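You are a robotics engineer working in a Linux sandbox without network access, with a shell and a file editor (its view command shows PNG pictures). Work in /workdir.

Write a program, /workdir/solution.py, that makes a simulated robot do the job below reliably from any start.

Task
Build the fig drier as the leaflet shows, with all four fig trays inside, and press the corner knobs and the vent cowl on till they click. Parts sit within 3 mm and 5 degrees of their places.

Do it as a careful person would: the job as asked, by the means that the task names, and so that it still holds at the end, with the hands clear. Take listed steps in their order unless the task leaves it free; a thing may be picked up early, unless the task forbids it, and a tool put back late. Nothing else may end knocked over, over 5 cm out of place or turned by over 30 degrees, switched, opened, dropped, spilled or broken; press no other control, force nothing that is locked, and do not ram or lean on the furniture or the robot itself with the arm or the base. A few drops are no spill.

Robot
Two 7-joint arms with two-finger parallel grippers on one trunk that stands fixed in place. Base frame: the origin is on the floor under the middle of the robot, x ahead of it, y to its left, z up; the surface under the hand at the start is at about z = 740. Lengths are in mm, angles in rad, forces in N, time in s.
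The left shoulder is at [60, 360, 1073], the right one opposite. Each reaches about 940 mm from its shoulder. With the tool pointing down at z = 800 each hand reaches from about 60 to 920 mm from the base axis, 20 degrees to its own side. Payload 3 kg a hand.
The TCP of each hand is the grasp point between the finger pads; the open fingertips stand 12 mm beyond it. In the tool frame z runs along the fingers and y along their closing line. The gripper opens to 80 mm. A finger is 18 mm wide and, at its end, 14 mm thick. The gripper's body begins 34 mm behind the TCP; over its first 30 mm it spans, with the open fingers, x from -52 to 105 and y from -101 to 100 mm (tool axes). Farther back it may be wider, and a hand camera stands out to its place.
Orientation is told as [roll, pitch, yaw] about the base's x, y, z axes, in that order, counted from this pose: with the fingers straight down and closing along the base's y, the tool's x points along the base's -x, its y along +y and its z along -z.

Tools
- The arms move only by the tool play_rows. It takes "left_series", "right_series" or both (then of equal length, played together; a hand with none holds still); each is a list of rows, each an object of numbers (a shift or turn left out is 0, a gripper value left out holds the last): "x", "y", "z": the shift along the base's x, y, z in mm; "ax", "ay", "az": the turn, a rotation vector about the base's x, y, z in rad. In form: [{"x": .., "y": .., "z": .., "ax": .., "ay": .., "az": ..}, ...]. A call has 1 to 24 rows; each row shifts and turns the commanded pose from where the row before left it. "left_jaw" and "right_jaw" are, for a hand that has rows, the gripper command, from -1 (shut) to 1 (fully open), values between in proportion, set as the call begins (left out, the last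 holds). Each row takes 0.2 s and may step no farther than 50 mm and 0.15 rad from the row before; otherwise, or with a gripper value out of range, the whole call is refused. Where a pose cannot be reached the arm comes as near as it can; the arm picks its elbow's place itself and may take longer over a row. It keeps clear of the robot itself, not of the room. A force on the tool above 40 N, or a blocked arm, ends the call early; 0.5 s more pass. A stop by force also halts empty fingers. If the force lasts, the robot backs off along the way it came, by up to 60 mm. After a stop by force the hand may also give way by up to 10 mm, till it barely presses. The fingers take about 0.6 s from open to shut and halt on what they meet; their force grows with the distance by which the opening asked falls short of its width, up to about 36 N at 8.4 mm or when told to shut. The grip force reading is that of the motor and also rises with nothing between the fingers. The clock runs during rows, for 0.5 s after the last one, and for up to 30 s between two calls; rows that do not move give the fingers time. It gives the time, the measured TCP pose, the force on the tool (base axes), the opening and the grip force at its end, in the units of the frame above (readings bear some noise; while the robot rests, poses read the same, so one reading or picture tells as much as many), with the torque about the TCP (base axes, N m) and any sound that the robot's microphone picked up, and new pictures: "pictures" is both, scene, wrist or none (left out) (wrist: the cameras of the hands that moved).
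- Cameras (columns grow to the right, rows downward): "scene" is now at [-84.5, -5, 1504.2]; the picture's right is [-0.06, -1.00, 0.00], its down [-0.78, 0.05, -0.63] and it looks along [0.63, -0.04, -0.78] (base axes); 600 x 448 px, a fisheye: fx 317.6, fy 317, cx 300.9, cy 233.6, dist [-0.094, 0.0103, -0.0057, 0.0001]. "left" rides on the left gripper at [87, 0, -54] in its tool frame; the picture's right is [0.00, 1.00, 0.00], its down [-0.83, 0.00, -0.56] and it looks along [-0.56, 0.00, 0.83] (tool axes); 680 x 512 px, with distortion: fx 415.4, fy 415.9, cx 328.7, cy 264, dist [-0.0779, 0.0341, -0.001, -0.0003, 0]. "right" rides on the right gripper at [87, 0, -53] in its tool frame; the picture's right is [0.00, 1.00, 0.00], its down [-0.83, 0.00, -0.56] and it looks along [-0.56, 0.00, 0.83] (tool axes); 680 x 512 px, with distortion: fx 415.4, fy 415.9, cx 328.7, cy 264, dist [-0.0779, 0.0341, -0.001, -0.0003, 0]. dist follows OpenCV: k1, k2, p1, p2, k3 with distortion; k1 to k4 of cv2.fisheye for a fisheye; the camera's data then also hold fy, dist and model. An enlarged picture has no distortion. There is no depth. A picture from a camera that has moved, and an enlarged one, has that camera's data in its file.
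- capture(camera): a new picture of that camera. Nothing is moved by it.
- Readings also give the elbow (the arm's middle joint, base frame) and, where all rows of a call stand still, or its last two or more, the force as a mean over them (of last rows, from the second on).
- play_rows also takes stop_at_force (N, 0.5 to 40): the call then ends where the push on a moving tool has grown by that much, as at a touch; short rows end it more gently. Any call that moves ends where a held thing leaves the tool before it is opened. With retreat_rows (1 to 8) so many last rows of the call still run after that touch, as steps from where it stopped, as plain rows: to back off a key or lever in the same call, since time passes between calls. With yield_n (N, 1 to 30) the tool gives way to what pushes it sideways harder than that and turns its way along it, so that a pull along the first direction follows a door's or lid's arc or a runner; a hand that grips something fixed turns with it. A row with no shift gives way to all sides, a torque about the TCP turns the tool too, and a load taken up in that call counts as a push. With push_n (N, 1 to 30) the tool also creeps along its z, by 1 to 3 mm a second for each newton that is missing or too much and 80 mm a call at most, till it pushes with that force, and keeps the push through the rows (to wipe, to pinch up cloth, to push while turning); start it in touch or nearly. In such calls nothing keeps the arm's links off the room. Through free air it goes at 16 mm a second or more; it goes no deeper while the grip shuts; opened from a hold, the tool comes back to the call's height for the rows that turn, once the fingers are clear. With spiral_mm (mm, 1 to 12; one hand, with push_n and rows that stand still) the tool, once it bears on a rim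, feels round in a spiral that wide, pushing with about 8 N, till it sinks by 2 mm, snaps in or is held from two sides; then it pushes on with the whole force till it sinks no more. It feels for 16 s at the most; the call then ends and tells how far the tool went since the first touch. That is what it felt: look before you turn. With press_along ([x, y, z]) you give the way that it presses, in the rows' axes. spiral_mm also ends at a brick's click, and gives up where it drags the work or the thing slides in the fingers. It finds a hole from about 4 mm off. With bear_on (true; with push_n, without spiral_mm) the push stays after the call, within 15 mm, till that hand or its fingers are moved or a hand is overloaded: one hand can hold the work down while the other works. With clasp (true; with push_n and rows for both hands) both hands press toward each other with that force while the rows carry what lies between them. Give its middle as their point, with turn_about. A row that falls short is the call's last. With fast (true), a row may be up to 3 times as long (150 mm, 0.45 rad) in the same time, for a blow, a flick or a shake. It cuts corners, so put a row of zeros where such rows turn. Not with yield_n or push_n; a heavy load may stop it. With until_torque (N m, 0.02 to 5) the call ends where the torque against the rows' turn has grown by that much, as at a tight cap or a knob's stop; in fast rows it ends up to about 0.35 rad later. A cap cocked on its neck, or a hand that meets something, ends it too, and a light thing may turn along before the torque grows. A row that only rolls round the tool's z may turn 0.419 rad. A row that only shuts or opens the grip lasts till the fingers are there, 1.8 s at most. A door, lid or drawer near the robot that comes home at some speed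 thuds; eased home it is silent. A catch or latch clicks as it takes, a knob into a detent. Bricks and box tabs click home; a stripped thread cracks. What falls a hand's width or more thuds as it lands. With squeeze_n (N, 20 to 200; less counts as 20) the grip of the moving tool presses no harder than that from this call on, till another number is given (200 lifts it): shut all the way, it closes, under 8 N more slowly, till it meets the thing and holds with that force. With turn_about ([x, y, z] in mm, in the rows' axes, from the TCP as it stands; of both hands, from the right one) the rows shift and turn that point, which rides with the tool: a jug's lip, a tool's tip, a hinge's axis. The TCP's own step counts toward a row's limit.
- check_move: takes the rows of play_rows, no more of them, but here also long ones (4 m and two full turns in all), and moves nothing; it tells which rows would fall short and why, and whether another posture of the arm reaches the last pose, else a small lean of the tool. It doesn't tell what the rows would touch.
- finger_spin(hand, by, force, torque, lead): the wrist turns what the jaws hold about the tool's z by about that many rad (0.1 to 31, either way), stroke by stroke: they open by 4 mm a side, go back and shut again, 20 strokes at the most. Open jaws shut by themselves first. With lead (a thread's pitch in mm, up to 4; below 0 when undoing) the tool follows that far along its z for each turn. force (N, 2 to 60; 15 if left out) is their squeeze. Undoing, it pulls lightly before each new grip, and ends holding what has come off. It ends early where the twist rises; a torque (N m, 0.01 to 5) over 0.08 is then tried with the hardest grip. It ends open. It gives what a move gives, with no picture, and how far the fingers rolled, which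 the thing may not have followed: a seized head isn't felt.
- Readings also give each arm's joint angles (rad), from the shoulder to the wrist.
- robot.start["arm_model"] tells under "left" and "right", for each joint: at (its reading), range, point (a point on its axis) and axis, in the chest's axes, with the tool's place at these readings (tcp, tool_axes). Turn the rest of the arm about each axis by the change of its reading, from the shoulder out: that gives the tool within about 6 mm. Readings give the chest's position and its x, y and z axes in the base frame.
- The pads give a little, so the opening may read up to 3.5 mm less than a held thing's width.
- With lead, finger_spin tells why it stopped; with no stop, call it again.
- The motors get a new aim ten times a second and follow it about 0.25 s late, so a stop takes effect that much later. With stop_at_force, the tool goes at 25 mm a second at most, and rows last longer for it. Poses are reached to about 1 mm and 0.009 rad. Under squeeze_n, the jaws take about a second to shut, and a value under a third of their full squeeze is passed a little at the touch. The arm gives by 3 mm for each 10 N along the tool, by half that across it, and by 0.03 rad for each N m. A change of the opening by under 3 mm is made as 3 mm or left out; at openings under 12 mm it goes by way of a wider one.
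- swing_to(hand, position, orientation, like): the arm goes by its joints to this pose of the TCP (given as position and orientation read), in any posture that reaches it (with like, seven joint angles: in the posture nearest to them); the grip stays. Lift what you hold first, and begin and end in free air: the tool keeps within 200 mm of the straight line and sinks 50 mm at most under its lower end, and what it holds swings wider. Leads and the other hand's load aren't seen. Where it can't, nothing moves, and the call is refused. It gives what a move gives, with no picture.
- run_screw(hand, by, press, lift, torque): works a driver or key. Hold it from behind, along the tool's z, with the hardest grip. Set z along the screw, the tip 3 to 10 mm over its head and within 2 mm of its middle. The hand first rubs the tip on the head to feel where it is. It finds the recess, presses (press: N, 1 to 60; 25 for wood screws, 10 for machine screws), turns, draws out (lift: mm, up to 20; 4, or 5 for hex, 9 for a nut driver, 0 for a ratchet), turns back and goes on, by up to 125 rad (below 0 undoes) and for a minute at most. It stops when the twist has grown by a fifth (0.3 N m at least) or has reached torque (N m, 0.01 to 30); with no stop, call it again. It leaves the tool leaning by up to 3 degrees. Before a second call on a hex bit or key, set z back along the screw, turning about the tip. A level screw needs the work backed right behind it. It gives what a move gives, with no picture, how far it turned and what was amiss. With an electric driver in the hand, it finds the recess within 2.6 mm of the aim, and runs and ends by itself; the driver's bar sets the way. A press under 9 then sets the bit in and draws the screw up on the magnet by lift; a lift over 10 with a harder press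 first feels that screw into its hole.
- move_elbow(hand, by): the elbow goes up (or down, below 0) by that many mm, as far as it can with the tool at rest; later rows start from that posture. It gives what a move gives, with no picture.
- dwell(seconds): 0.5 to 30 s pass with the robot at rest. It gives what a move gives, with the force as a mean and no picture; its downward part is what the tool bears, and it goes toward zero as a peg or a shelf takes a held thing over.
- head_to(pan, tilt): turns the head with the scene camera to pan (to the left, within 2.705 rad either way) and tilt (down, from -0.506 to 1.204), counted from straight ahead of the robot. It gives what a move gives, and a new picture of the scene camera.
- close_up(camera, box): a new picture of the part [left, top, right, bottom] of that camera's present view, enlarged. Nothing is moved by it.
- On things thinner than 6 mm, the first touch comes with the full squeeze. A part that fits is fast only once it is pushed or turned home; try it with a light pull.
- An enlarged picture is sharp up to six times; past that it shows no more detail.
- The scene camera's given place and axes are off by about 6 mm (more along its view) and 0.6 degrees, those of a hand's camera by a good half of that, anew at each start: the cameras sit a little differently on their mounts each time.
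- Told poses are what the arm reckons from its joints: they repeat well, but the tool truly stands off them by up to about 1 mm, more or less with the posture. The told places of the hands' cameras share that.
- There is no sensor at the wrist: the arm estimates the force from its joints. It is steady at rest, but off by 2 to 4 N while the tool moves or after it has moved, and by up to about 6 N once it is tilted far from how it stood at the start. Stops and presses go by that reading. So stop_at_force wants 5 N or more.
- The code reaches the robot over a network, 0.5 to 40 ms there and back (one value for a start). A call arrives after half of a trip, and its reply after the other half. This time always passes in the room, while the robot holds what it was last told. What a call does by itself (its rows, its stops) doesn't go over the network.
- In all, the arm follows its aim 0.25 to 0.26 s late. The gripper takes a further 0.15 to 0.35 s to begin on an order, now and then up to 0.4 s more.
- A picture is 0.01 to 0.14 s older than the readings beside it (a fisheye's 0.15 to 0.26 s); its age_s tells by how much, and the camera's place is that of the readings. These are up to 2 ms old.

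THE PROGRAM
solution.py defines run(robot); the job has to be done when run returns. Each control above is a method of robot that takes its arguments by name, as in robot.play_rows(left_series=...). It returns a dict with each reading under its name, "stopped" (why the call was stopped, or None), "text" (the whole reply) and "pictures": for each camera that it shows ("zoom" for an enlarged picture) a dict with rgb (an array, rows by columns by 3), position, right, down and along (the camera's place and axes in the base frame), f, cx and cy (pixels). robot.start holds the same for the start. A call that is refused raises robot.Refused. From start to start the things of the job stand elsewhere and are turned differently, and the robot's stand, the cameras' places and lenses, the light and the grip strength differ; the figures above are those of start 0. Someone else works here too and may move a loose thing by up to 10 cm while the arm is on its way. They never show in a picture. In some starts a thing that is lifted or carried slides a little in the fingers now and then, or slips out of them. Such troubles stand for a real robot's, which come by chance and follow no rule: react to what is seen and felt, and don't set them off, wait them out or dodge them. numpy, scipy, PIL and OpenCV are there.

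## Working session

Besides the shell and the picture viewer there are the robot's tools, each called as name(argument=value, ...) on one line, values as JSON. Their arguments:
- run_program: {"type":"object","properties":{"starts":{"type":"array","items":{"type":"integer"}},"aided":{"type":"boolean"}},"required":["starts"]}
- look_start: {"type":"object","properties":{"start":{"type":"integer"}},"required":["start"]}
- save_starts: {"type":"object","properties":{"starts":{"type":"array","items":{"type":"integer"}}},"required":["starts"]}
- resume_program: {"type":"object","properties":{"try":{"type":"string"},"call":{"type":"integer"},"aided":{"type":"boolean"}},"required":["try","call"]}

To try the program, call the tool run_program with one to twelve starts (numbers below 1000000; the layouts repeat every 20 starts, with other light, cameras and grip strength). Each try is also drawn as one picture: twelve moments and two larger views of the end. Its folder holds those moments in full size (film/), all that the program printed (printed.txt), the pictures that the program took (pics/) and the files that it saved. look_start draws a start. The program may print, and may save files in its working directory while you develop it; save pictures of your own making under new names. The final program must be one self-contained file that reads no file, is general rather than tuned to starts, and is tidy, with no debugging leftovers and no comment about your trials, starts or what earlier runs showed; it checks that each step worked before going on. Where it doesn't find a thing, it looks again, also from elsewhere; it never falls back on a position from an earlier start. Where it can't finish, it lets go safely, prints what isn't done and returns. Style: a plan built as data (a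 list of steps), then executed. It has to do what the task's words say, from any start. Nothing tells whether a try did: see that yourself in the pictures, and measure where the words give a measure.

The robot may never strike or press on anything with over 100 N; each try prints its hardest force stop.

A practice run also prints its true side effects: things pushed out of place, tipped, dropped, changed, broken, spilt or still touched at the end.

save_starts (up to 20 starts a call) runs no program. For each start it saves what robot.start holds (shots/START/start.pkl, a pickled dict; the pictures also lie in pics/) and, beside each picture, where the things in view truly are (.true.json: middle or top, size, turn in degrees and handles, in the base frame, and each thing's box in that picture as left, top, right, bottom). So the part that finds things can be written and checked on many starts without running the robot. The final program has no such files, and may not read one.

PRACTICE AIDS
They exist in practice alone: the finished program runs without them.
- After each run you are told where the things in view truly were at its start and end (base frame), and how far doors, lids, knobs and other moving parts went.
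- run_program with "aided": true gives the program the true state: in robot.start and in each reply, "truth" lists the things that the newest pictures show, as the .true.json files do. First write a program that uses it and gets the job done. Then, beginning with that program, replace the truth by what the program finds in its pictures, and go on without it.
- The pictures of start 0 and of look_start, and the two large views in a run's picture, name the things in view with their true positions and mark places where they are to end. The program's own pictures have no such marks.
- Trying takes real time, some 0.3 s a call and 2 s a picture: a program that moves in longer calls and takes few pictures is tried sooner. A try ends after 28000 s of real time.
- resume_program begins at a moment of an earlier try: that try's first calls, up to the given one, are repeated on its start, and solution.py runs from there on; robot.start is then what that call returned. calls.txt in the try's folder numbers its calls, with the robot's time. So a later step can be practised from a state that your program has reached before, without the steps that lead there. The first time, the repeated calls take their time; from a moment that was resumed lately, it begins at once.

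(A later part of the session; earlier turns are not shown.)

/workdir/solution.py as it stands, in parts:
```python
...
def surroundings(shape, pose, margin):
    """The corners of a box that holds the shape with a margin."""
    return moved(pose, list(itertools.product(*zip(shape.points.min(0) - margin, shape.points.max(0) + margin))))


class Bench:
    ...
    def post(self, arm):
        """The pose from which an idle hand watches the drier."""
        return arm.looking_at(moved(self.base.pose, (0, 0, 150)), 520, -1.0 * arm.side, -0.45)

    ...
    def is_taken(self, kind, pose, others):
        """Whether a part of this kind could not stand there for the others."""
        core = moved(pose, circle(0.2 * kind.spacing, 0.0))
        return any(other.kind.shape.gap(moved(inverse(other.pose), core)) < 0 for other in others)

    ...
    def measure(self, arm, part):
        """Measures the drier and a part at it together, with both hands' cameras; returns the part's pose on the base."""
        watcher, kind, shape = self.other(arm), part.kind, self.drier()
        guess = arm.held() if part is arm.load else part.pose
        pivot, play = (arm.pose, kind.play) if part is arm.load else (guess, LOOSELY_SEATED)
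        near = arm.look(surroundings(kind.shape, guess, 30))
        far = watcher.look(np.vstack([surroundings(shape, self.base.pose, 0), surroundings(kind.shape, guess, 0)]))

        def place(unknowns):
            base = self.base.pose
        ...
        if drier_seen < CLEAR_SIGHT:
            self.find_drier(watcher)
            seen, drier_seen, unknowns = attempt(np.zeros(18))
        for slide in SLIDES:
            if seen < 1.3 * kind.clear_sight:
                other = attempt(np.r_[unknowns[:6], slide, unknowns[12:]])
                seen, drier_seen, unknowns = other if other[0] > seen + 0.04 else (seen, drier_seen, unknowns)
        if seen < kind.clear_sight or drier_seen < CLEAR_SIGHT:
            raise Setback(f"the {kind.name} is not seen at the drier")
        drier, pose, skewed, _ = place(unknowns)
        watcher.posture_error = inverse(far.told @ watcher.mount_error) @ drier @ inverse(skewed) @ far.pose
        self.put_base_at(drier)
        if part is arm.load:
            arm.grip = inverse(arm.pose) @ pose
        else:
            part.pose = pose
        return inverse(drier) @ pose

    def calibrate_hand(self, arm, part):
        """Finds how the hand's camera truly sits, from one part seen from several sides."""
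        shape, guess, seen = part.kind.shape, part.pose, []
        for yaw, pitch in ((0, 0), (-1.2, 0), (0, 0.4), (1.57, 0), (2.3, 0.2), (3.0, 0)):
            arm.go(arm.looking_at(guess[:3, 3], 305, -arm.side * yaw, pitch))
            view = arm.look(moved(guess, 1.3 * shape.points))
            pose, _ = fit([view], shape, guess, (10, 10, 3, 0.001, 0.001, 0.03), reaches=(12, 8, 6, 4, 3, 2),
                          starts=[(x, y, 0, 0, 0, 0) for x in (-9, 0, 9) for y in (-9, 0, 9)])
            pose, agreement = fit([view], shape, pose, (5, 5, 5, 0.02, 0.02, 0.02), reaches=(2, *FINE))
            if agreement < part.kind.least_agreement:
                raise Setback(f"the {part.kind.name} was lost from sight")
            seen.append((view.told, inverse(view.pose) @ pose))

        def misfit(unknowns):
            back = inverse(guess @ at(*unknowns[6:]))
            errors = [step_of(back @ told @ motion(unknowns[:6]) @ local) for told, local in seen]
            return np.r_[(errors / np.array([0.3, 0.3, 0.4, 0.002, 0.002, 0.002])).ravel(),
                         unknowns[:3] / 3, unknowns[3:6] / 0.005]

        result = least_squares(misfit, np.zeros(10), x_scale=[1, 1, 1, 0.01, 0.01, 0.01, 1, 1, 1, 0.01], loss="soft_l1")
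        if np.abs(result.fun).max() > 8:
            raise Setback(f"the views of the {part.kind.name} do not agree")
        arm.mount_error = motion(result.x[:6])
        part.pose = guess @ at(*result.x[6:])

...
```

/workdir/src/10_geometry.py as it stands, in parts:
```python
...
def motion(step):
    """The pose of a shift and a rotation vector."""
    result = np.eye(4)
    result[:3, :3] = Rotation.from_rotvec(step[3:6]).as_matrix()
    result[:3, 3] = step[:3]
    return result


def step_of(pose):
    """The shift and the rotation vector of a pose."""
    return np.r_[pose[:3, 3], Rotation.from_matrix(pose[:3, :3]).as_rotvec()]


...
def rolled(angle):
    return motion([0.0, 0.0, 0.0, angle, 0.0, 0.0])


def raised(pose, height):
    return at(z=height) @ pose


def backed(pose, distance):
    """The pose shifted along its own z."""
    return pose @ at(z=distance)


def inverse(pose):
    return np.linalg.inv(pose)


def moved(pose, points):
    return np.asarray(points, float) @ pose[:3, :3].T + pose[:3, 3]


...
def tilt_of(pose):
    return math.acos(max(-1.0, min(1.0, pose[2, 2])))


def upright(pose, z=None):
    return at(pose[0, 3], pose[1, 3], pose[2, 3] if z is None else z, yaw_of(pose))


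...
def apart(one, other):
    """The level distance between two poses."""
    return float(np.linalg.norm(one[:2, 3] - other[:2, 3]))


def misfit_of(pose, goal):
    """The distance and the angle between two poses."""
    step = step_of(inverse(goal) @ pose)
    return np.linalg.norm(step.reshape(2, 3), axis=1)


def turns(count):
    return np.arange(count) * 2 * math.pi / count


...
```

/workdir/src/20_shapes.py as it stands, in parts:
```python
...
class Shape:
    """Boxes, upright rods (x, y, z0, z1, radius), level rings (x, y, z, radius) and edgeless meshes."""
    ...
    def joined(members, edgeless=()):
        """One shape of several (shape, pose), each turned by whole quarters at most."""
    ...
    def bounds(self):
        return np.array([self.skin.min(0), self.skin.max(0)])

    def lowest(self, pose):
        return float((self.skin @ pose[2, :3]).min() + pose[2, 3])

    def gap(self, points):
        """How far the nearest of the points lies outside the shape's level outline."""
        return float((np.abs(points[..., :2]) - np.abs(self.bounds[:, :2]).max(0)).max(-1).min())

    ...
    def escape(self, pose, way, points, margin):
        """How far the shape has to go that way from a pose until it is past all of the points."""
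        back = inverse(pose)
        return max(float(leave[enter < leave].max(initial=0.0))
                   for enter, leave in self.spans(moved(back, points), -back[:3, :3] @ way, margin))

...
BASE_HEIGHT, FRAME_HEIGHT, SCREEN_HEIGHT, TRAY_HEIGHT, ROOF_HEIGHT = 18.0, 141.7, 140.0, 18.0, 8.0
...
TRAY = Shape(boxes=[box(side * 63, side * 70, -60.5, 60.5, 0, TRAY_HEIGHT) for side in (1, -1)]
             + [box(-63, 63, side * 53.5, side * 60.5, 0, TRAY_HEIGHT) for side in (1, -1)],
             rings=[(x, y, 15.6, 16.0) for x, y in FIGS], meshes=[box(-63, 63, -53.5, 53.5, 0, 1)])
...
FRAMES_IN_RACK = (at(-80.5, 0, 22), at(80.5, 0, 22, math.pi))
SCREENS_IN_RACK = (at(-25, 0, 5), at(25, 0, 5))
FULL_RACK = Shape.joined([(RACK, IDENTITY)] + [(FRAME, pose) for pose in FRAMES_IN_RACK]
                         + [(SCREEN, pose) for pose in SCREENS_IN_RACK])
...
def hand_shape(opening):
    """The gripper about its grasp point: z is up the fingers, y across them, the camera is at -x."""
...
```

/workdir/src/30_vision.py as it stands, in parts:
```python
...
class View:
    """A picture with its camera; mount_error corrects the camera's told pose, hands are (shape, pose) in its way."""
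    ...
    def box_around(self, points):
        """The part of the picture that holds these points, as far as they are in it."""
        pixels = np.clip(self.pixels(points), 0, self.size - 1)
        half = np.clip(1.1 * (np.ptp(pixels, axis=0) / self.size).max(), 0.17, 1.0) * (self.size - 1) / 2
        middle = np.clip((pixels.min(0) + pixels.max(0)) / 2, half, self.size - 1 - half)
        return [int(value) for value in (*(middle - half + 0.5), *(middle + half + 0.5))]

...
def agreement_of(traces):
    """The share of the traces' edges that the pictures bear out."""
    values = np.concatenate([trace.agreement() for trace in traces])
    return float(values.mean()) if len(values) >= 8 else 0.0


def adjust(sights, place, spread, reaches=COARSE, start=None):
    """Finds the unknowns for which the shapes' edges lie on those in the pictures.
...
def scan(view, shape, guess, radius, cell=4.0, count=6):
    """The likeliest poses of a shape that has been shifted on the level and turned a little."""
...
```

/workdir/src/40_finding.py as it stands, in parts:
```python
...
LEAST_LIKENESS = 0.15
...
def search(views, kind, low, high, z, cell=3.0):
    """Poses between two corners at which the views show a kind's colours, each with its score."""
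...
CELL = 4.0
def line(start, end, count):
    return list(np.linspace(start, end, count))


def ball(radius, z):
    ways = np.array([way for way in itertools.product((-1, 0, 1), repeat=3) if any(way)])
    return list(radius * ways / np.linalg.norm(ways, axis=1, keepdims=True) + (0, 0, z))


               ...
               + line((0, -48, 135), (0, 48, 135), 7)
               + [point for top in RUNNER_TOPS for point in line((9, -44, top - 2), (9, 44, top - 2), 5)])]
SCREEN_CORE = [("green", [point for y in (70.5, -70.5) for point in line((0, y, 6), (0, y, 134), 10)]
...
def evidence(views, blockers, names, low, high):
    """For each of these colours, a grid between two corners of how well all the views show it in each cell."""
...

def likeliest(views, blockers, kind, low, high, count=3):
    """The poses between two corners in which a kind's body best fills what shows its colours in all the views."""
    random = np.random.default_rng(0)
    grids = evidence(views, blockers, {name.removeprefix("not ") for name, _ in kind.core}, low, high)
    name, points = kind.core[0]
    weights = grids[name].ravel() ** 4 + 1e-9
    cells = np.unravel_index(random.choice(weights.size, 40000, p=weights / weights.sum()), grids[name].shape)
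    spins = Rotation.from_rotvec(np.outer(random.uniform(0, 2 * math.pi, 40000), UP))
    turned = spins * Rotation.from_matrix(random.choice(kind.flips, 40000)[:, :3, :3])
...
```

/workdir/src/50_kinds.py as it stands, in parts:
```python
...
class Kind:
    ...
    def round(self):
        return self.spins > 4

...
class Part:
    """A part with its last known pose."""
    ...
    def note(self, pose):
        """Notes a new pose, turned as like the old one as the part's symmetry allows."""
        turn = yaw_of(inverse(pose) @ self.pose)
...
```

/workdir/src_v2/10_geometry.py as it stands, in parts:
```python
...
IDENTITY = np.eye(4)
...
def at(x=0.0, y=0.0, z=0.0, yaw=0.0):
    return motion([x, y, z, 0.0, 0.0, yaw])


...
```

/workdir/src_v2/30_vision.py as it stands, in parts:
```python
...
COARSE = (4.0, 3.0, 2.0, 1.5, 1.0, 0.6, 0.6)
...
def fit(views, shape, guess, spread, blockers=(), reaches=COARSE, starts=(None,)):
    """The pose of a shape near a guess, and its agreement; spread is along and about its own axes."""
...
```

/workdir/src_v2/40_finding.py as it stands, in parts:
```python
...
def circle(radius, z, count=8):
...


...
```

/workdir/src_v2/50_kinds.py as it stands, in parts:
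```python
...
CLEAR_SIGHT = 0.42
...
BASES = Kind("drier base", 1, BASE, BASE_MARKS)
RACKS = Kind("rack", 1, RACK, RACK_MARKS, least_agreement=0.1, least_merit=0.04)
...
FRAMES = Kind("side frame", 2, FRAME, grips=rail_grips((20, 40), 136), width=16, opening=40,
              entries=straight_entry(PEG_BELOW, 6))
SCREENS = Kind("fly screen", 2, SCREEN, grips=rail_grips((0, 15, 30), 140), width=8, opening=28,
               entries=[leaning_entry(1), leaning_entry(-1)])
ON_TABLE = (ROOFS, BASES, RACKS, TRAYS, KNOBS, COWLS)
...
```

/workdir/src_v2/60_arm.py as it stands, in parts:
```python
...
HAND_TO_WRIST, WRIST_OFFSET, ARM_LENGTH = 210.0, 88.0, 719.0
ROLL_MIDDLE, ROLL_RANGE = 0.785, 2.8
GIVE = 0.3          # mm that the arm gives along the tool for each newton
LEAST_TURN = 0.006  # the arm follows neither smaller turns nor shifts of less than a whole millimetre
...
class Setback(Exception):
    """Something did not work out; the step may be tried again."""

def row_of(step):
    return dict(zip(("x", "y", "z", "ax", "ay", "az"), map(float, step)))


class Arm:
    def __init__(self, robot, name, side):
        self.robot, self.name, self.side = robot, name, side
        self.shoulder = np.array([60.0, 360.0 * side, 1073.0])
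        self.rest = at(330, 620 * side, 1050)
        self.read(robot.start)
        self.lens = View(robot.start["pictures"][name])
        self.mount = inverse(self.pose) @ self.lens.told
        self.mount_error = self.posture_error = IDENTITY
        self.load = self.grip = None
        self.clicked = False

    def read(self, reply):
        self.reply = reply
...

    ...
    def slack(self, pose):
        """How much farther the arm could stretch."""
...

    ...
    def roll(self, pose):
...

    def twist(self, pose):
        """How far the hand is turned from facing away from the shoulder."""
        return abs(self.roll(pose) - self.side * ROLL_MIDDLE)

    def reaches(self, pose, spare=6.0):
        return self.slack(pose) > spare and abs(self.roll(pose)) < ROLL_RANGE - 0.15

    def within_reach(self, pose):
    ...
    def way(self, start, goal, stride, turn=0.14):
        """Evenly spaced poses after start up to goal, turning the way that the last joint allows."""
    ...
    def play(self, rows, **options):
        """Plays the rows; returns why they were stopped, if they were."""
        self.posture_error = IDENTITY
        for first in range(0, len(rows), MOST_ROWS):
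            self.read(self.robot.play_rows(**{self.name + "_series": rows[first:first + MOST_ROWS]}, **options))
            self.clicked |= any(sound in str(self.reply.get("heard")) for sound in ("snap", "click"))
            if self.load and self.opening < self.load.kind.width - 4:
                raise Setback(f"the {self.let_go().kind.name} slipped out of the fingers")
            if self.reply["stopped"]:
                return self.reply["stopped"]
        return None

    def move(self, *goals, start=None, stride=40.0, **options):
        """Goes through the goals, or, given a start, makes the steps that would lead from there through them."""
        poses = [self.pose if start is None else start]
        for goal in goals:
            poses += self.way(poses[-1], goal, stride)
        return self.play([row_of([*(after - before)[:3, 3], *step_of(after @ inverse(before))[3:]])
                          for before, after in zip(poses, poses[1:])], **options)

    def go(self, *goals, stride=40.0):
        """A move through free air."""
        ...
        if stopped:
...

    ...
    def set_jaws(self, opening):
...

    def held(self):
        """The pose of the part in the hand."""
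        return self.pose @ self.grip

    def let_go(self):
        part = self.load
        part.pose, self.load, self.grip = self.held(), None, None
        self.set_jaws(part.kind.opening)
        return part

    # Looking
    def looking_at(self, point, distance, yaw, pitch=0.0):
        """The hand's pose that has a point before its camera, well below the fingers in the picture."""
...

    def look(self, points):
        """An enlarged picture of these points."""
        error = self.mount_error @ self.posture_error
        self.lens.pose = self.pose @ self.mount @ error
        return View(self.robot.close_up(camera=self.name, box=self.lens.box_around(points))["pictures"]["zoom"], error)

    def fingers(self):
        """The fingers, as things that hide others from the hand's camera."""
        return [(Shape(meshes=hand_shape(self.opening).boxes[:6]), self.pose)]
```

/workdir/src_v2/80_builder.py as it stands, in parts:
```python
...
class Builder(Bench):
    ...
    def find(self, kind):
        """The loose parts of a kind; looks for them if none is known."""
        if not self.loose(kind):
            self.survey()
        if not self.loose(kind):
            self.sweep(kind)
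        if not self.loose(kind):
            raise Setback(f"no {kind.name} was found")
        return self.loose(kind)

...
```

```bash
cd /workdir && python3 - <<'EOF'
def sub(path, old, new, count=1):
    s = open(path).read()
    assert old in s, (path, old[:60])
    open(path, 'w').write(s.replace(old, new, count))
f = 'src/40_finding.py'
s = open(f).read()
s = s[:s.index("def likeliest(")] + '''class Hunt:
    """Looks between two corners for poses in which a kind's body fills what has its colours in all the views."""

    def __init__(self, views, blockers, kind, low, high):
        self.kind, self.low, self.random = kind, low, np.random.default_rng(0)
        self.grids = evidence(views, blockers, {name.removeprefix("not ") for name, _ in kind.core}, low, high)

    def jolted(self, poses, shift, turn):
        steps = self.random.normal(size=(2, len(poses), 3))
        poses = poses.copy()
        poses[:, :3, 3] += shift * steps[0]
        poses[:, :3, :3] = Rotation.from_rotvec(turn * steps[1] * (not self.kind.round)).as_matrix() @ poses[:, :3, :3]
        return poses

    def seeds(self, count=40000):
        """Poses of the body's middle, turned at random, that have one of its points in a likely cell."""
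        name, points = self.kind.core[0]
        grid, choice = self.grids[name], self.random.choice
        poses = choice([at(yaw=yaw) @ flip for yaw in turns(24) for flip in self.kind.flips], count)
        poses = self.jolted(poses, 0.0, self.random.uniform(0, 1, (count, 1)) ** 2)
        weights = grid.ravel() ** 4 + 1e-9
        cells = np.transpose(np.unravel_index(choice(grid.size, count, p=weights / weights.sum()), grid.shape))
        offsets = poses[:, :3, :3] @ (choice(points, count) - self.kind.middle)[..., None]
        poses[:, :3, 3] = self.low + CELL * cells - offsets[..., 0]
        return poses

    def merits(self, grids, poses):
        product = 1.0
        for name, points in self.kind.core:
            places = poses[:, :3, :3] @ (points - self.kind.middle).T + poses[:, :3, 3:] - self.low[:, None]
            values = ndimage.map_coordinates(grids[name.removeprefix("not ")], places.swapaxes(0, 1) / CELL, order=1)
            product = product * (1 - values if name.startswith("not ") else values).mean(1)
        return product

    def climb(self, poses, blur, most=None):
        """Improves the poses step by step: all of them, or the best few in different places."""
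        grids = {name: ndimage.gaussian_filter(grid, blur) for name, grid in self.grids.items()}
        merits = self.merits(grids, poses)
        if most:
            order = np.argsort(-merits)
            keep = order[np.sort(np.unique(poses[order, :3, 3] // (CELL * blur), axis=0, return_index=True)[1])[:most]]
            poses, merits = poses[keep], merits[keep]
        for size in np.geomspace(5 * blur, blur, 60):
            trials = self.jolted(poses, size, size / 80)
            gains = self.merits(grids, trials) - merits
            poses, merits = np.where(gains[:, None, None] > 0, trials, poses), merits + np.maximum(gains, 0)
        return poses, merits

    def guesses(self, count=3):
        """For each of the likeliest places, the poses that the part may have there."""
        poses = self.seeds()
        for blur, most in ((1.5, 800), (1.0, 200), (0.5, 60)):
            poses, merits = self.climb(poses, blur, most)
        for _ in range(count):
            if merits.max() > LEAST_LIKENESS:
                best = poses[merits.argmax()]
                merits = merits * (np.linalg.norm(poses[:, :3, 3] - best[:3, 3], axis=1) > 20)
                first = at(*best[:3, 3]) if self.kind.round else best @ inverse(self.kind.flips[0])
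                yield self.climb(self.climb(first @ self.kind.flips, 1.0)[0], 0.5)[0] @ at(*-self.kind.middle)


'''
s = s.replace("""line((9, -44, top - 2), (9, 44, top - 2), 5)])]""", """line((9, -44, top - 2), (9, 44, top - 2), 5)]),
              ("not wood", [(2, y, z) for y in (100, -100) for z in (20, 70, 120)] + [(2, 0, -15), (2, 0, 160)])]""")
open(f, 'w').write(s)

a = 'src/60_arm.py'
sub(a, "ROLL_MIDDLE, ROLL_RANGE = 0.785, 2.8\n", "ROLL_MIDDLE, ROLL_RANGE, MOST_TILT = 0.785, 2.65, 1.0\n")
sub(a, '''def row_of(step):
    return dict(zip(("x", "y", "z", "ax", "ay", "az"), map(float, step)))
''', '''def row_of(step):
    return dict(zip(("x", "y", "z", "ax", "ay", "az"), map(float, step)))


def rows_through(poses):
    return [row_of([*(after - before)[:3, 3], *step_of(after @ inverse(before))[3:]])
            for before, after in zip(poses, poses[1:])]
''')
sub(a, "        self.load = self.grip = None\n", "        self.load = self.grip = self.lie = None  # the held part, the grip on it and its pose in the hand\n")
sub(a, '''    def twist(self, pose):
        """How far the hand is turned from facing away from the shoulder."""
        return abs(self.roll(pose) - self.side * ROLL_MIDDLE)

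    def reaches(self, pose, spare=6.0):
        return self.slack(pose) > spare and abs(self.roll(pose)) < ROLL_RANGE - 0.15
''', '''    def strain(self, pose):
        """How awkward a pose is: best the hand is upright, faces away from the shoulder and has reach to spare."""
        return 8 * abs(self.roll(pose) - self.side * ROLL_MIDDLE) + 60 * tilt_of(pose) - min(self.slack(pose), 25)

    def reaches(self, pose, spare=6.0):
        tilt = tilt_of(pose)
        return tilt < MOST_TILT and abs(self.roll(pose)) < ROLL_RANGE - 0.6 * tilt and self.slack(pose) > spare

    def can_turn_to(self, goal):
        """Whether the joints allow a pose; for a hand that leans much, the robot itself is asked."""
        if tilt_of(goal) < 0.35:
            return True
        rows = rows_through([self.pose] + self.way(self.pose, goal, 150.0, 0.4))
        return "fall short" not in self.robot.check_move(**{self.name + "_series": rows})["text"]
''')
sub(a, '''            if self.load and self.opening < self.load.kind.width - 4:
                raise Setback(f"the {self.let_go().kind.name} slipped out of the fingers")
''', '''            if self.load and self.opening < self.grip.width - 4:
                self.load.lost = True
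                raise Setback(f"the {self.let_go().kind.name} slipped out of the fingers")
''')
sub(a, '''        return self.play([row_of([*(after - before)[:3, 3], *step_of(after @ inverse(before))[3:]])
                          for before, after in zip(poses, poses[1:])], **options)
''', '''        return self.play(rows_through(poses), **options)
''')
sub(a, '''        return self.pose @ self.grip

    def let_go(self):
        part = self.load
        part.pose, self.load, self.grip = self.held(), None, None
        self.set_jaws(part.kind.opening)
        return part
''', '''        return self.pose @ self.lie

    def let_go(self):
        part, self.load = self.load, None
        part.pose = self.held()
        self.set_jaws(self.grip.opening)
        return part

    def body(self):
        return hand_shape(round(self.opening))
''')
sub(a, '''    def look(self, points):
        """An enlarged picture of these points."""
        error = self.mount_error @ self.posture_error
        self.lens.pose = self.pose @ self.mount @ error
        return View(self.robot.close_up(camera=self.name, box=self.lens.box_around(points))["pictures"]["zoom"], error)

    def fingers(self):
        """The fingers, as things that hide others from the hand's camera."""
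        return [(Shape(meshes=hand_shape(self.opening).boxes[:6]), self.pose)]
''', '''    def look(self, points):
        """An enlarged picture of these points."""
        error = self.mount_error @ self.posture_error
        self.lens.pose = self.pose @ self.mount @ error
        picture = self.robot.close_up(camera=self.name, box=self.lens.box_around(points))["pictures"]["zoom"]
        return View(picture, error, [(Shape(meshes=self.body().boxes[:6]), self.pose), (self.mate.body(), self.mate.pose)])
''')
sub(a, "        self.clicked = False\n\n    def read", "        self.mate = None\n        self.clicked = False\n\n    def read")
EOF
cat > src/70_bench.py <<'EOF'
# ---------------------------------------------------------------- the table and what is on it

TABLE_Z = 740.0
AREA = np.array([[490.0, -720.0], [960.0, 720.0]])
EMPTY_HEIGHT, LOAD_HEIGHT, BERTH = 220.0, 45.0, 25.0  # over the table, and from what stands on it


def around(pose, radius, height=0.0):
    return moved(upright(pose), circle(radius, 0.0, 12) + circle(radius, height, 12))


def surroundings(shape, pose, margin):
    """The corners of a box that holds the shape with a margin."""
    return moved(pose, list(itertools.product(*(shape.bounds + [[-margin], [margin]]).T)))


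class Bench:
    """Knows where the parts are and moves the hands among them."""

    def __init__(self, robot):
        self.robot = robot
        self.arms = self.right, self.left = Arm(robot, "right", -1), Arm(robot, "left", 1)
        self.right.mate, self.left.mate = self.left, self.right
        self.parts = []
        self.table_z = TABLE_Z
        self.building = False

    def all_of(self, kind):
        return [part for part in self.parts if part.kind is kind]

    @property
    def base(self):
        return self.all_of(BASES)[0]

    def standing(self, *but):
        return [part for part in self.parts if part not in (*but, self.left.load, self.right.load)]

    def is_on_table(self, part):
        return part.kind.marks and abs(part.pose[2, 3] - self.table_z) < 4 and tilt_of(part.pose) < 0.06

    def assembly(self, holder):
        """The base or the rack with all that sits in it. Trays lie too loosely to be measured by."""
        members = [(part.kind.shape, part.seat) for part in self.parts if part.holder is holder]
        return Shape.joined([(holder.kind.shape, IDENTITY)] + [member for member in members if member[0] is not TRAY],
                            [member for member in members if member[0] is TRAY])

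    def put_at(self, holder, pose):
        holder.pose = pose
        for part in self.parts:
            if part.holder is holder:
                part.pose = pose @ part.seat

    def obstacles(self, *but):
        return np.vstack([part.points() for part in self.standing(*but)])

    def is_clear(self, arm, pose, opening, points, margin=3.0):
        """Whether the hand can come down to just before a pose, and from there along its fingers into it."""
        hand, wrist = hand_shape(opening), arm.wrist(pose)
        if hand.lowest(pose) < self.table_z:
            return False
        points = points[np.abs(points - pose[:3, 3]).max(1) < 450]
        forearm, offsets = (arm.shoulder - wrist) / np.linalg.norm(arm.shoulder - wrist), points - wrist
        off_forearm = np.linalg.norm(offsets - np.clip(offsets @ forearm, 0, 380)[:, None] * forearm, axis=1)
        return not (off_forearm.min(initial=99) < 62 or hand.escape(backed(pose, margin - 0.5), pose[:3, 2], points, margin)
                    or hand.escape(backed(pose, 35), UP, points, margin))

    def headroom(self, bodies, height):
        """How far some (shape, pose) have to rise to be this high over the table and over all that stands on it."""
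        points = self.obstacles()
        points = points[points[:, 2] > self.table_z + height - BERTH]
        return max(max(self.table_z + height - shape.lowest(pose), shape.escape(pose, UP, points, BERTH))
                   for shape, pose in bodies)

    def overhead(self, arm, pose):
        """The pose straight above this one in which the hand, and its load, keep clear of everything."""
        load = [(arm.load.kind.shape, pose @ arm.lie)] if arm.load else []
        return raised(pose, self.headroom([(arm.body(), pose), *load], LOAD_HEIGHT if load else EMPTY_HEIGHT))

    def cross(self, arm, goal):
        """Up, across and down to the goal. A load is carried no higher than it has to be."""
        level = min(arm.pose[2, 3], goal[2, 3])
        poses = [raised(pose, level - pose[2, 3]) for pose in (arm.pose, *arm.way(arm.pose, goal, 38.0))]
        heights = ndimage.maximum_filter1d([self.overhead(arm, pose)[2, 3] for pose in poses], 3)
        if arm.load:
            heights[[0, -1]] = np.maximum(heights[[0, -1]], (arm.pose[2, 3], goal[2, 3]))
        else:
            heights = np.maximum(heights, np.linspace(arm.pose[2, 3], goal[2, 3], len(poses)))
        heights = np.minimum(np.maximum.accumulate(heights), np.maximum.accumulate(heights[::-1])[::-1])
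        arm.go(*(raised(pose, height - level) for pose, height in zip(poses, heights)), goal)

    def post(self, arm):
        """The pose from which an idle hand watches the drier."""
        return arm.looking_at(moved(self.base.pose, (0, 0, 150)), 520, -1.0 * arm.side, -0.45)

    def withdraw(self, arm, place):
        if misfit_of(arm.pose, place)[0] > 40:
            self.cross(arm, place)

    def travel(self, arm, goal):
        """Goes to the goal, the other hand having withdrawn."""
        mate = arm.mate
        watches = self.building and mate.side * (self.post(mate)[1, 3] - goal[1, 3]) > 120
        self.withdraw(mate, self.post(mate) if watches else mate.rest)
        if apart(arm.pose, goal) < 30 and misfit_of(arm.pose, goal)[1] < 0.15:
            arm.go(goal)
        else:
            self.cross(arm, goal)

    def park(self):
        for arm in sorted(self.arms, key=lambda arm: -arm.side * arm.pose[1, 3]):
            self.withdraw(arm, arm.rest)


EOF
cat > src/72_scout.py <<'EOF'
# ---------------------------------------------------------------- looking

# How far off a pose may be, along and about its own axes.
ON_A_PLANE = (6.0, 6.0, 0.7, 0.002, 0.002, 0.06)
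IN_THE_RACK = (3.0, 3.0, 1.0, 0.005, 0.02, 0.02)
LOOSELY_SEATED = (3.0, 3.0, 3.0, 0.02, 0.02, 0.02)
ANYHOW = (6.0, 6.0, 6.0, 0.1, 0.1, 0.1)
DRIER_PLAY = (3.0, 3.0, 0.7, 0.003, 0.003, 0.02)
BETWEEN_THE_ARMS = (1.2, 1.2, 1.2, 0.002, 0.002, 0.003)
SLIDES = [(x, 0, z, 0, pitch, 0) for pitch in (0, 0.07, -0.07, 0.15, -0.15) for x, z in ((0, -6), (7, 0), (-7, 0), (0, 6))]


class Scout(Bench):
    """Finds the parts and measures them."""

    def __init__(self, robot):
        super().__init__(robot)
        self.head_error = IDENTITY

    # Looking over the table

    def head_views(self):
        self.park()
        lens = View(self.robot.head_to(pan=0.0, tilt=0.8)["pictures"]["scene"], self.head_error)
        boxes = [lens.box_around(around(at(AREA[:, 0].mean(), y, self.table_z), 230, 60)) for y in (440, 0, -440)]
        return [View(self.robot.close_up(camera="scene", box=box)["pictures"]["zoom"], self.head_error)
                for box in boxes]

    @staticmethod
    def is_taken(kind, pose, others):
        """Whether a part of this kind could not stand there for the others."""
        core = moved(pose, circle(0.2 * kind.spacing, 0.0))
        return any(other.kind.shape.gap(moved(inverse(other.pose), core)) < 0 for other in others)

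    def candidates(self, views, kind, low, high, others, blockers=()):
        """The places at which the views show a part of this kind on the table, the likeliest first."""
        shape, found = FULL_RACK if kind is RACKS else kind.shape, []
        for guess, alike in search(views, kind, np.maximum(low, AREA[0]), np.minimum(high, AREA[1]), self.table_z):
            if not self.is_taken(kind, guess, others):
                starts = [(0, shift, 0, 0, 0, 0) for shift in (-20, -10, 0, 10, 20)] if kind is RACKS else (None,)
                pose, agreement = fit(views, shape, guess, ON_A_PLANE, blockers, starts=starts)
                if agreement > kind.least_agreement:
                    found.append((upright(pose), alike * agreement))
        return [pose for pose, merit in sorted(found, key=lambda entry: -entry[1]) if merit > kind.least_merit]

    def enter(self, views):
        """Notes the parts in the views that are still missing."""
        for kind in ON_TABLE:
            missing = len(self.all_of(kind)) < kind.count
            for pose in self.candidates(views, kind, *AREA, self.parts) if missing else ():
                if len(self.all_of(kind)) < kind.count and not self.is_taken(kind, pose, self.parts):
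                    if kind is BASES and pose[1, 1] < pose[0, 1]:
                        pose = pose @ at(yaw=math.pi)  # its front is the opening that faces the left arm
                    self.parts.append(part := Part(kind, pose))
                    if kind is RACKS:
                        self.parts += [Part(FRAMES, pose @ seat, part, seat) for seat in FRAMES_IN_RACK]
                        self.parts += [Part(SCREENS, pose @ seat, part, seat) for seat in SCREENS_IN_RACK]

    def survey(self, views, needed):
        """Finds the parts in the head's views, and with the hands' cameras those needed that do not show there."""
        self.parts = []
        self.enter(views)
        for arm, y, yaw in ((self.right, -440, 0), (self.right, -200, 0), (self.right, -560, 0.8),
                            (self.left, 0, -0.5), (self.left, 230, 0), (self.left, 480, 0)):
            for x in (700, 500):
                if any(len(self.all_of(kind)) < kind.count for kind in needed):
                    self.travel(arm, at(x, y, 1040, yaw))
                    self.enter([arm.look(around(at(x + 100, y, self.table_z), 400))])
        for kind in needed:
            if not self.all_of(kind):
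                raise Setback(f"no {kind.name} was found")
            self.parts += [Part(kind, self.all_of(kind)[0].pose, lost=True) for _ in range(kind.count - len(self.all_of(kind)))]

    # Looking at one part

    def blockers(self, part, pose):
        return [(other.kind.shape, other.pose) for other in self.standing(part)
                if apart(other.pose, pose) < 420 and not other.lost]

    def sight(self, arm, part):
        """Measures a part at its last place; returns whether it is still there."""
        kind = part.kind
        spread = ON_A_PLANE if self.is_on_table(part) else IN_THE_RACK if part.holder else LOOSELY_SEATED
        view = arm.look(surroundings(kind.shape, part.pose, 15))
        pose, agreement = fit([view], kind.shape, part.pose, spread, self.blockers(part, part.pose))
        there = agreement > CLEAR_SIGHT * (0.6 if part.stray else 1.0) and misfit_of(pose, part.pose)[0] < 7
        if there:
            part.note(pose)
        return there

    def visit(self, arm, part, yaw=0.0):
        """Looks for a part from high up, where it is seen even if it has been moved; returns whether it was."""
        kind, spot = part.kind, part.pose[:2, 3]
        if part.holder:
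            self.travel(arm, self.overhead(arm, arm.looking_at(moved(part.holder.pose, 90 * UP), 400, yaw)))
            self.locate(arm, part.holder)
            return True
        self.travel(arm, self.overhead(arm, at(*part.pose[:3, 3], yaw) @ at(x=-60)))
        view = arm.look(around(part.pose, np.linalg.norm(kind.shape.bounds[1, :2]) + 120, kind.top[2]))
        others = [other for other in self.standing(part) if apart(other.pose, part.pose) > kind.spacing / 2]
        poses = self.candidates([view], kind, spot - 125, spot + 125, others, self.blockers(part, part.pose))
        if poses:
            part.note(min(poses, key=lambda pose: apart(pose, part.pose)))
        part.lost = not poses
        return bool(poses)

    def locate(self, arm, holder):
        """Measures the rack or the drier as a whole, even if it has been moved."""
        shape, guess = self.assembly(holder), holder.pose
        view = arm.look(surroundings(shape, guess, 90))
        pose, agreement = max((fit([view], shape, pose, ON_A_PLANE) for pose in (guess, *scan(view, shape, guess, 130))),
                              key=lambda result: result[1])
        if agreement < 0.7 * CLEAR_SIGHT:
            raise Setback(f"the {holder.kind.name} is not where it was")
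        self.put_at(holder, pose)

    def sight_load(self, arm, cameras, play):
        """Measures how the part lies in the hand."""
        shape = arm.load.kind.shape
        sights = [(camera.look(surroundings(shape, arm.held(), 15)), shape, ()) for camera in cameras]
        step, traces = adjust(sights, lambda step: [arm.pose @ motion(step) @ arm.lie] * len(sights), play)
        if agreement_of(traces) > 0.7 * CLEAR_SIGHT:
            arm.lie = motion(step) @ arm.lie

    def measure(self, arm, part):
        """Measures the drier and a part at it together, with both hands' cameras; returns the part's pose on the base."""
        watcher, kind, shape = arm.mate, part.kind, self.assembly(self.base)
        guess = arm.held() if part is arm.load else part.pose
        pivot, play = (arm.pose, kind.play) if part is arm.load else (guess, LOOSELY_SEATED)
        near = arm.look(surroundings(kind.shape, guess, 30))
        far = watcher.look(np.vstack([surroundings(shape, self.base.pose, 0), surroundings(kind.shape, guess, 0)]))

        def place(unknowns):
            base = self.base.pose
            drier, pose = base @ motion(unknowns[:6]), pivot @ motion(unknowns[6:12]) @ inverse(pivot) @ guess
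            skew = base @ motion(unknowns[12:]) @ inverse(base)
            return drier, pose, skew @ drier, skew @ pose

        def attempt(start):
            drier, pose = place(start)[:2]
            sights = [(view, *seen) for view in (near, far)
                      for seen in ((shape, [(kind.shape, pose)]), (kind.shape, [(shape, drier)]))]
            unknowns, traces = adjust(sights, place, (*DRIER_PLAY, *play, *BETWEEN_THE_ARMS), start=start)
            return agreement_of(traces[1::2]), agreement_of(traces[::2]), unknowns

        seen, drier_seen, unknowns = attempt(np.zeros(18))
        if drier_seen < CLEAR_SIGHT:
            self.locate(watcher, self.base)
            seen, drier_seen, unknowns = attempt(np.zeros(18))
        for slide in SLIDES:
            if seen < 1.3 * kind.clear_sight:
                other = attempt(np.r_[unknowns[:6], slide, unknowns[12:]])
                seen, drier_seen, unknowns = other if other[0] > seen + 0.04 else (seen, drier_seen, unknowns)
        if seen < kind.clear_sight or drier_seen < 0.7 * CLEAR_SIGHT:
            part.lost = part is not arm.load
            raise Setback(f"the {kind.name} is not seen at the drier")
        drier, pose, skewed, _ = place(unknowns)
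        watcher.posture_error = inverse(far.told @ watcher.mount_error) @ drier @ inverse(skewed) @ far.pose
        self.put_at(self.base, drier)
        part.pose = pose
        if part is arm.load:
            arm.lie = inverse(arm.pose) @ pose
        return inverse(drier) @ pose

    # Looking for a part that is lost

    def views_around(self, point, radius):
        """Pictures of what lies about a point, from all the sides that the hands can get to."""
        views, yaws = [], [2.8, 1.9, 0.95, 0.0, -0.95, -1.9, -2.8]
        for yaw in yaws if self.right.pose[1, 3] > -self.left.pose[1, 3] else yaws[::-1]:
            poses = {arm: self.overhead(arm, arm.looking_at(point, 380, yaw, -0.2)) for arm in self.arms}
            arm = max(self.arms, key=lambda arm: arm.reaches(poses[arm], -30) * (arm.slack(poses[arm]) + 30))
            if arm.reaches(poses[arm], -30):
                arm.set_jaws(80)
                self.travel(arm, poses[arm])
                views.append(arm.look(ball(radius, 0.0) + point))
        return views

    def inspect(self, part, guesses):
        """Looks closely at a place; returns whether the part lies there in about one of these poses."""
        kind, before = part.kind, part.pose
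        views = self.views_around(moved(guesses[0], kind.middle), np.linalg.norm(kind.shape.bounds[1] - kind.middle) + 15)
        blockers = self.blockers(part, guesses[0])
        pose, agreement = max((fit(views, kind.shape, guess, ANYHOW, blockers, (6.0, *COARSE)) for guess in guesses),
                              key=lambda result: result[1])
        if agreement < CLEAR_SIGHT or any(np.linalg.norm(moved(pose, kind.middle) - moved(place, kind.middle)) < 12
                                          for shape, place in blockers if shape is kind.shape):
            return False
        if kind is SCREENS:  # it is alike either way up, and topples over the edge that it lands on
            pose = min(pose, pose @ at(z=SCREEN_HEIGHT) @ rolled(math.pi),
                       key=lambda pose: apart(pose, before) + pose[2, 3])
        part.note(pose)
        part.holder, part.lost, part.stray, part.doubts = None, False, True, 0
        return True

    def recover(self, part):
        """Finds a lost part, near its last place or else anywhere on the table."""
        last = moved(part.pose, part.kind.middle)[:2]
        elsewhere = [np.array([AREA[:, 0].mean(), y]) for y in (-520, -180, 180, 520)]
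        for spot in (last, *sorted(elsewhere, key=lambda spot: np.linalg.norm(spot - last))):
            views = self.views_around(np.r_[spot, self.table_z + 50], 260)
            low, high = np.maximum(spot - 260, AREA[0] - 60), np.minimum(spot + 260, AREA[1] + 60)
            hunt = Hunt(views, self.blockers(part, at(*spot)), part.kind,
                        np.r_[low, self.table_z - CELL], np.r_[high, self.table_z + 310])
            if any(self.inspect(part, guesses) for guesses in hunt.guesses()):
                return
        raise Setback(f"a {part.kind.name} is nowhere to be seen")

    def find(self, kind):
        """The parts of a kind that are not built in; those that have strayed go first. Looks for all that is lost."""
        for part in self.standing():
            if part.lost:
                self.recover(part)
        loose = [part for part in self.all_of(kind) if part.holder is not self.base]
        return [part for part in loose if part.stray] or loose

    # Finding how the cameras truly sit

EOF
python3 - <<'EOF'
s = open('/workdir/src_v2/70_bench.py').read()
open('/workdir/src/72_scout.py', 'a').write(s[s.index("    def calibrate_hand("):])
EOF
tail -c 300 src/72_scout.py | cat -A | tail -5
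```

```text
        step = least_squares(misfit, np.zeros(6), x_scale=[1, 1, 1, 0.001, 0.001, 0.001]).x$
        self.head_error = motion(step)$
        return [View(view.picture, self.head_error) for view in views]$
$
$
```

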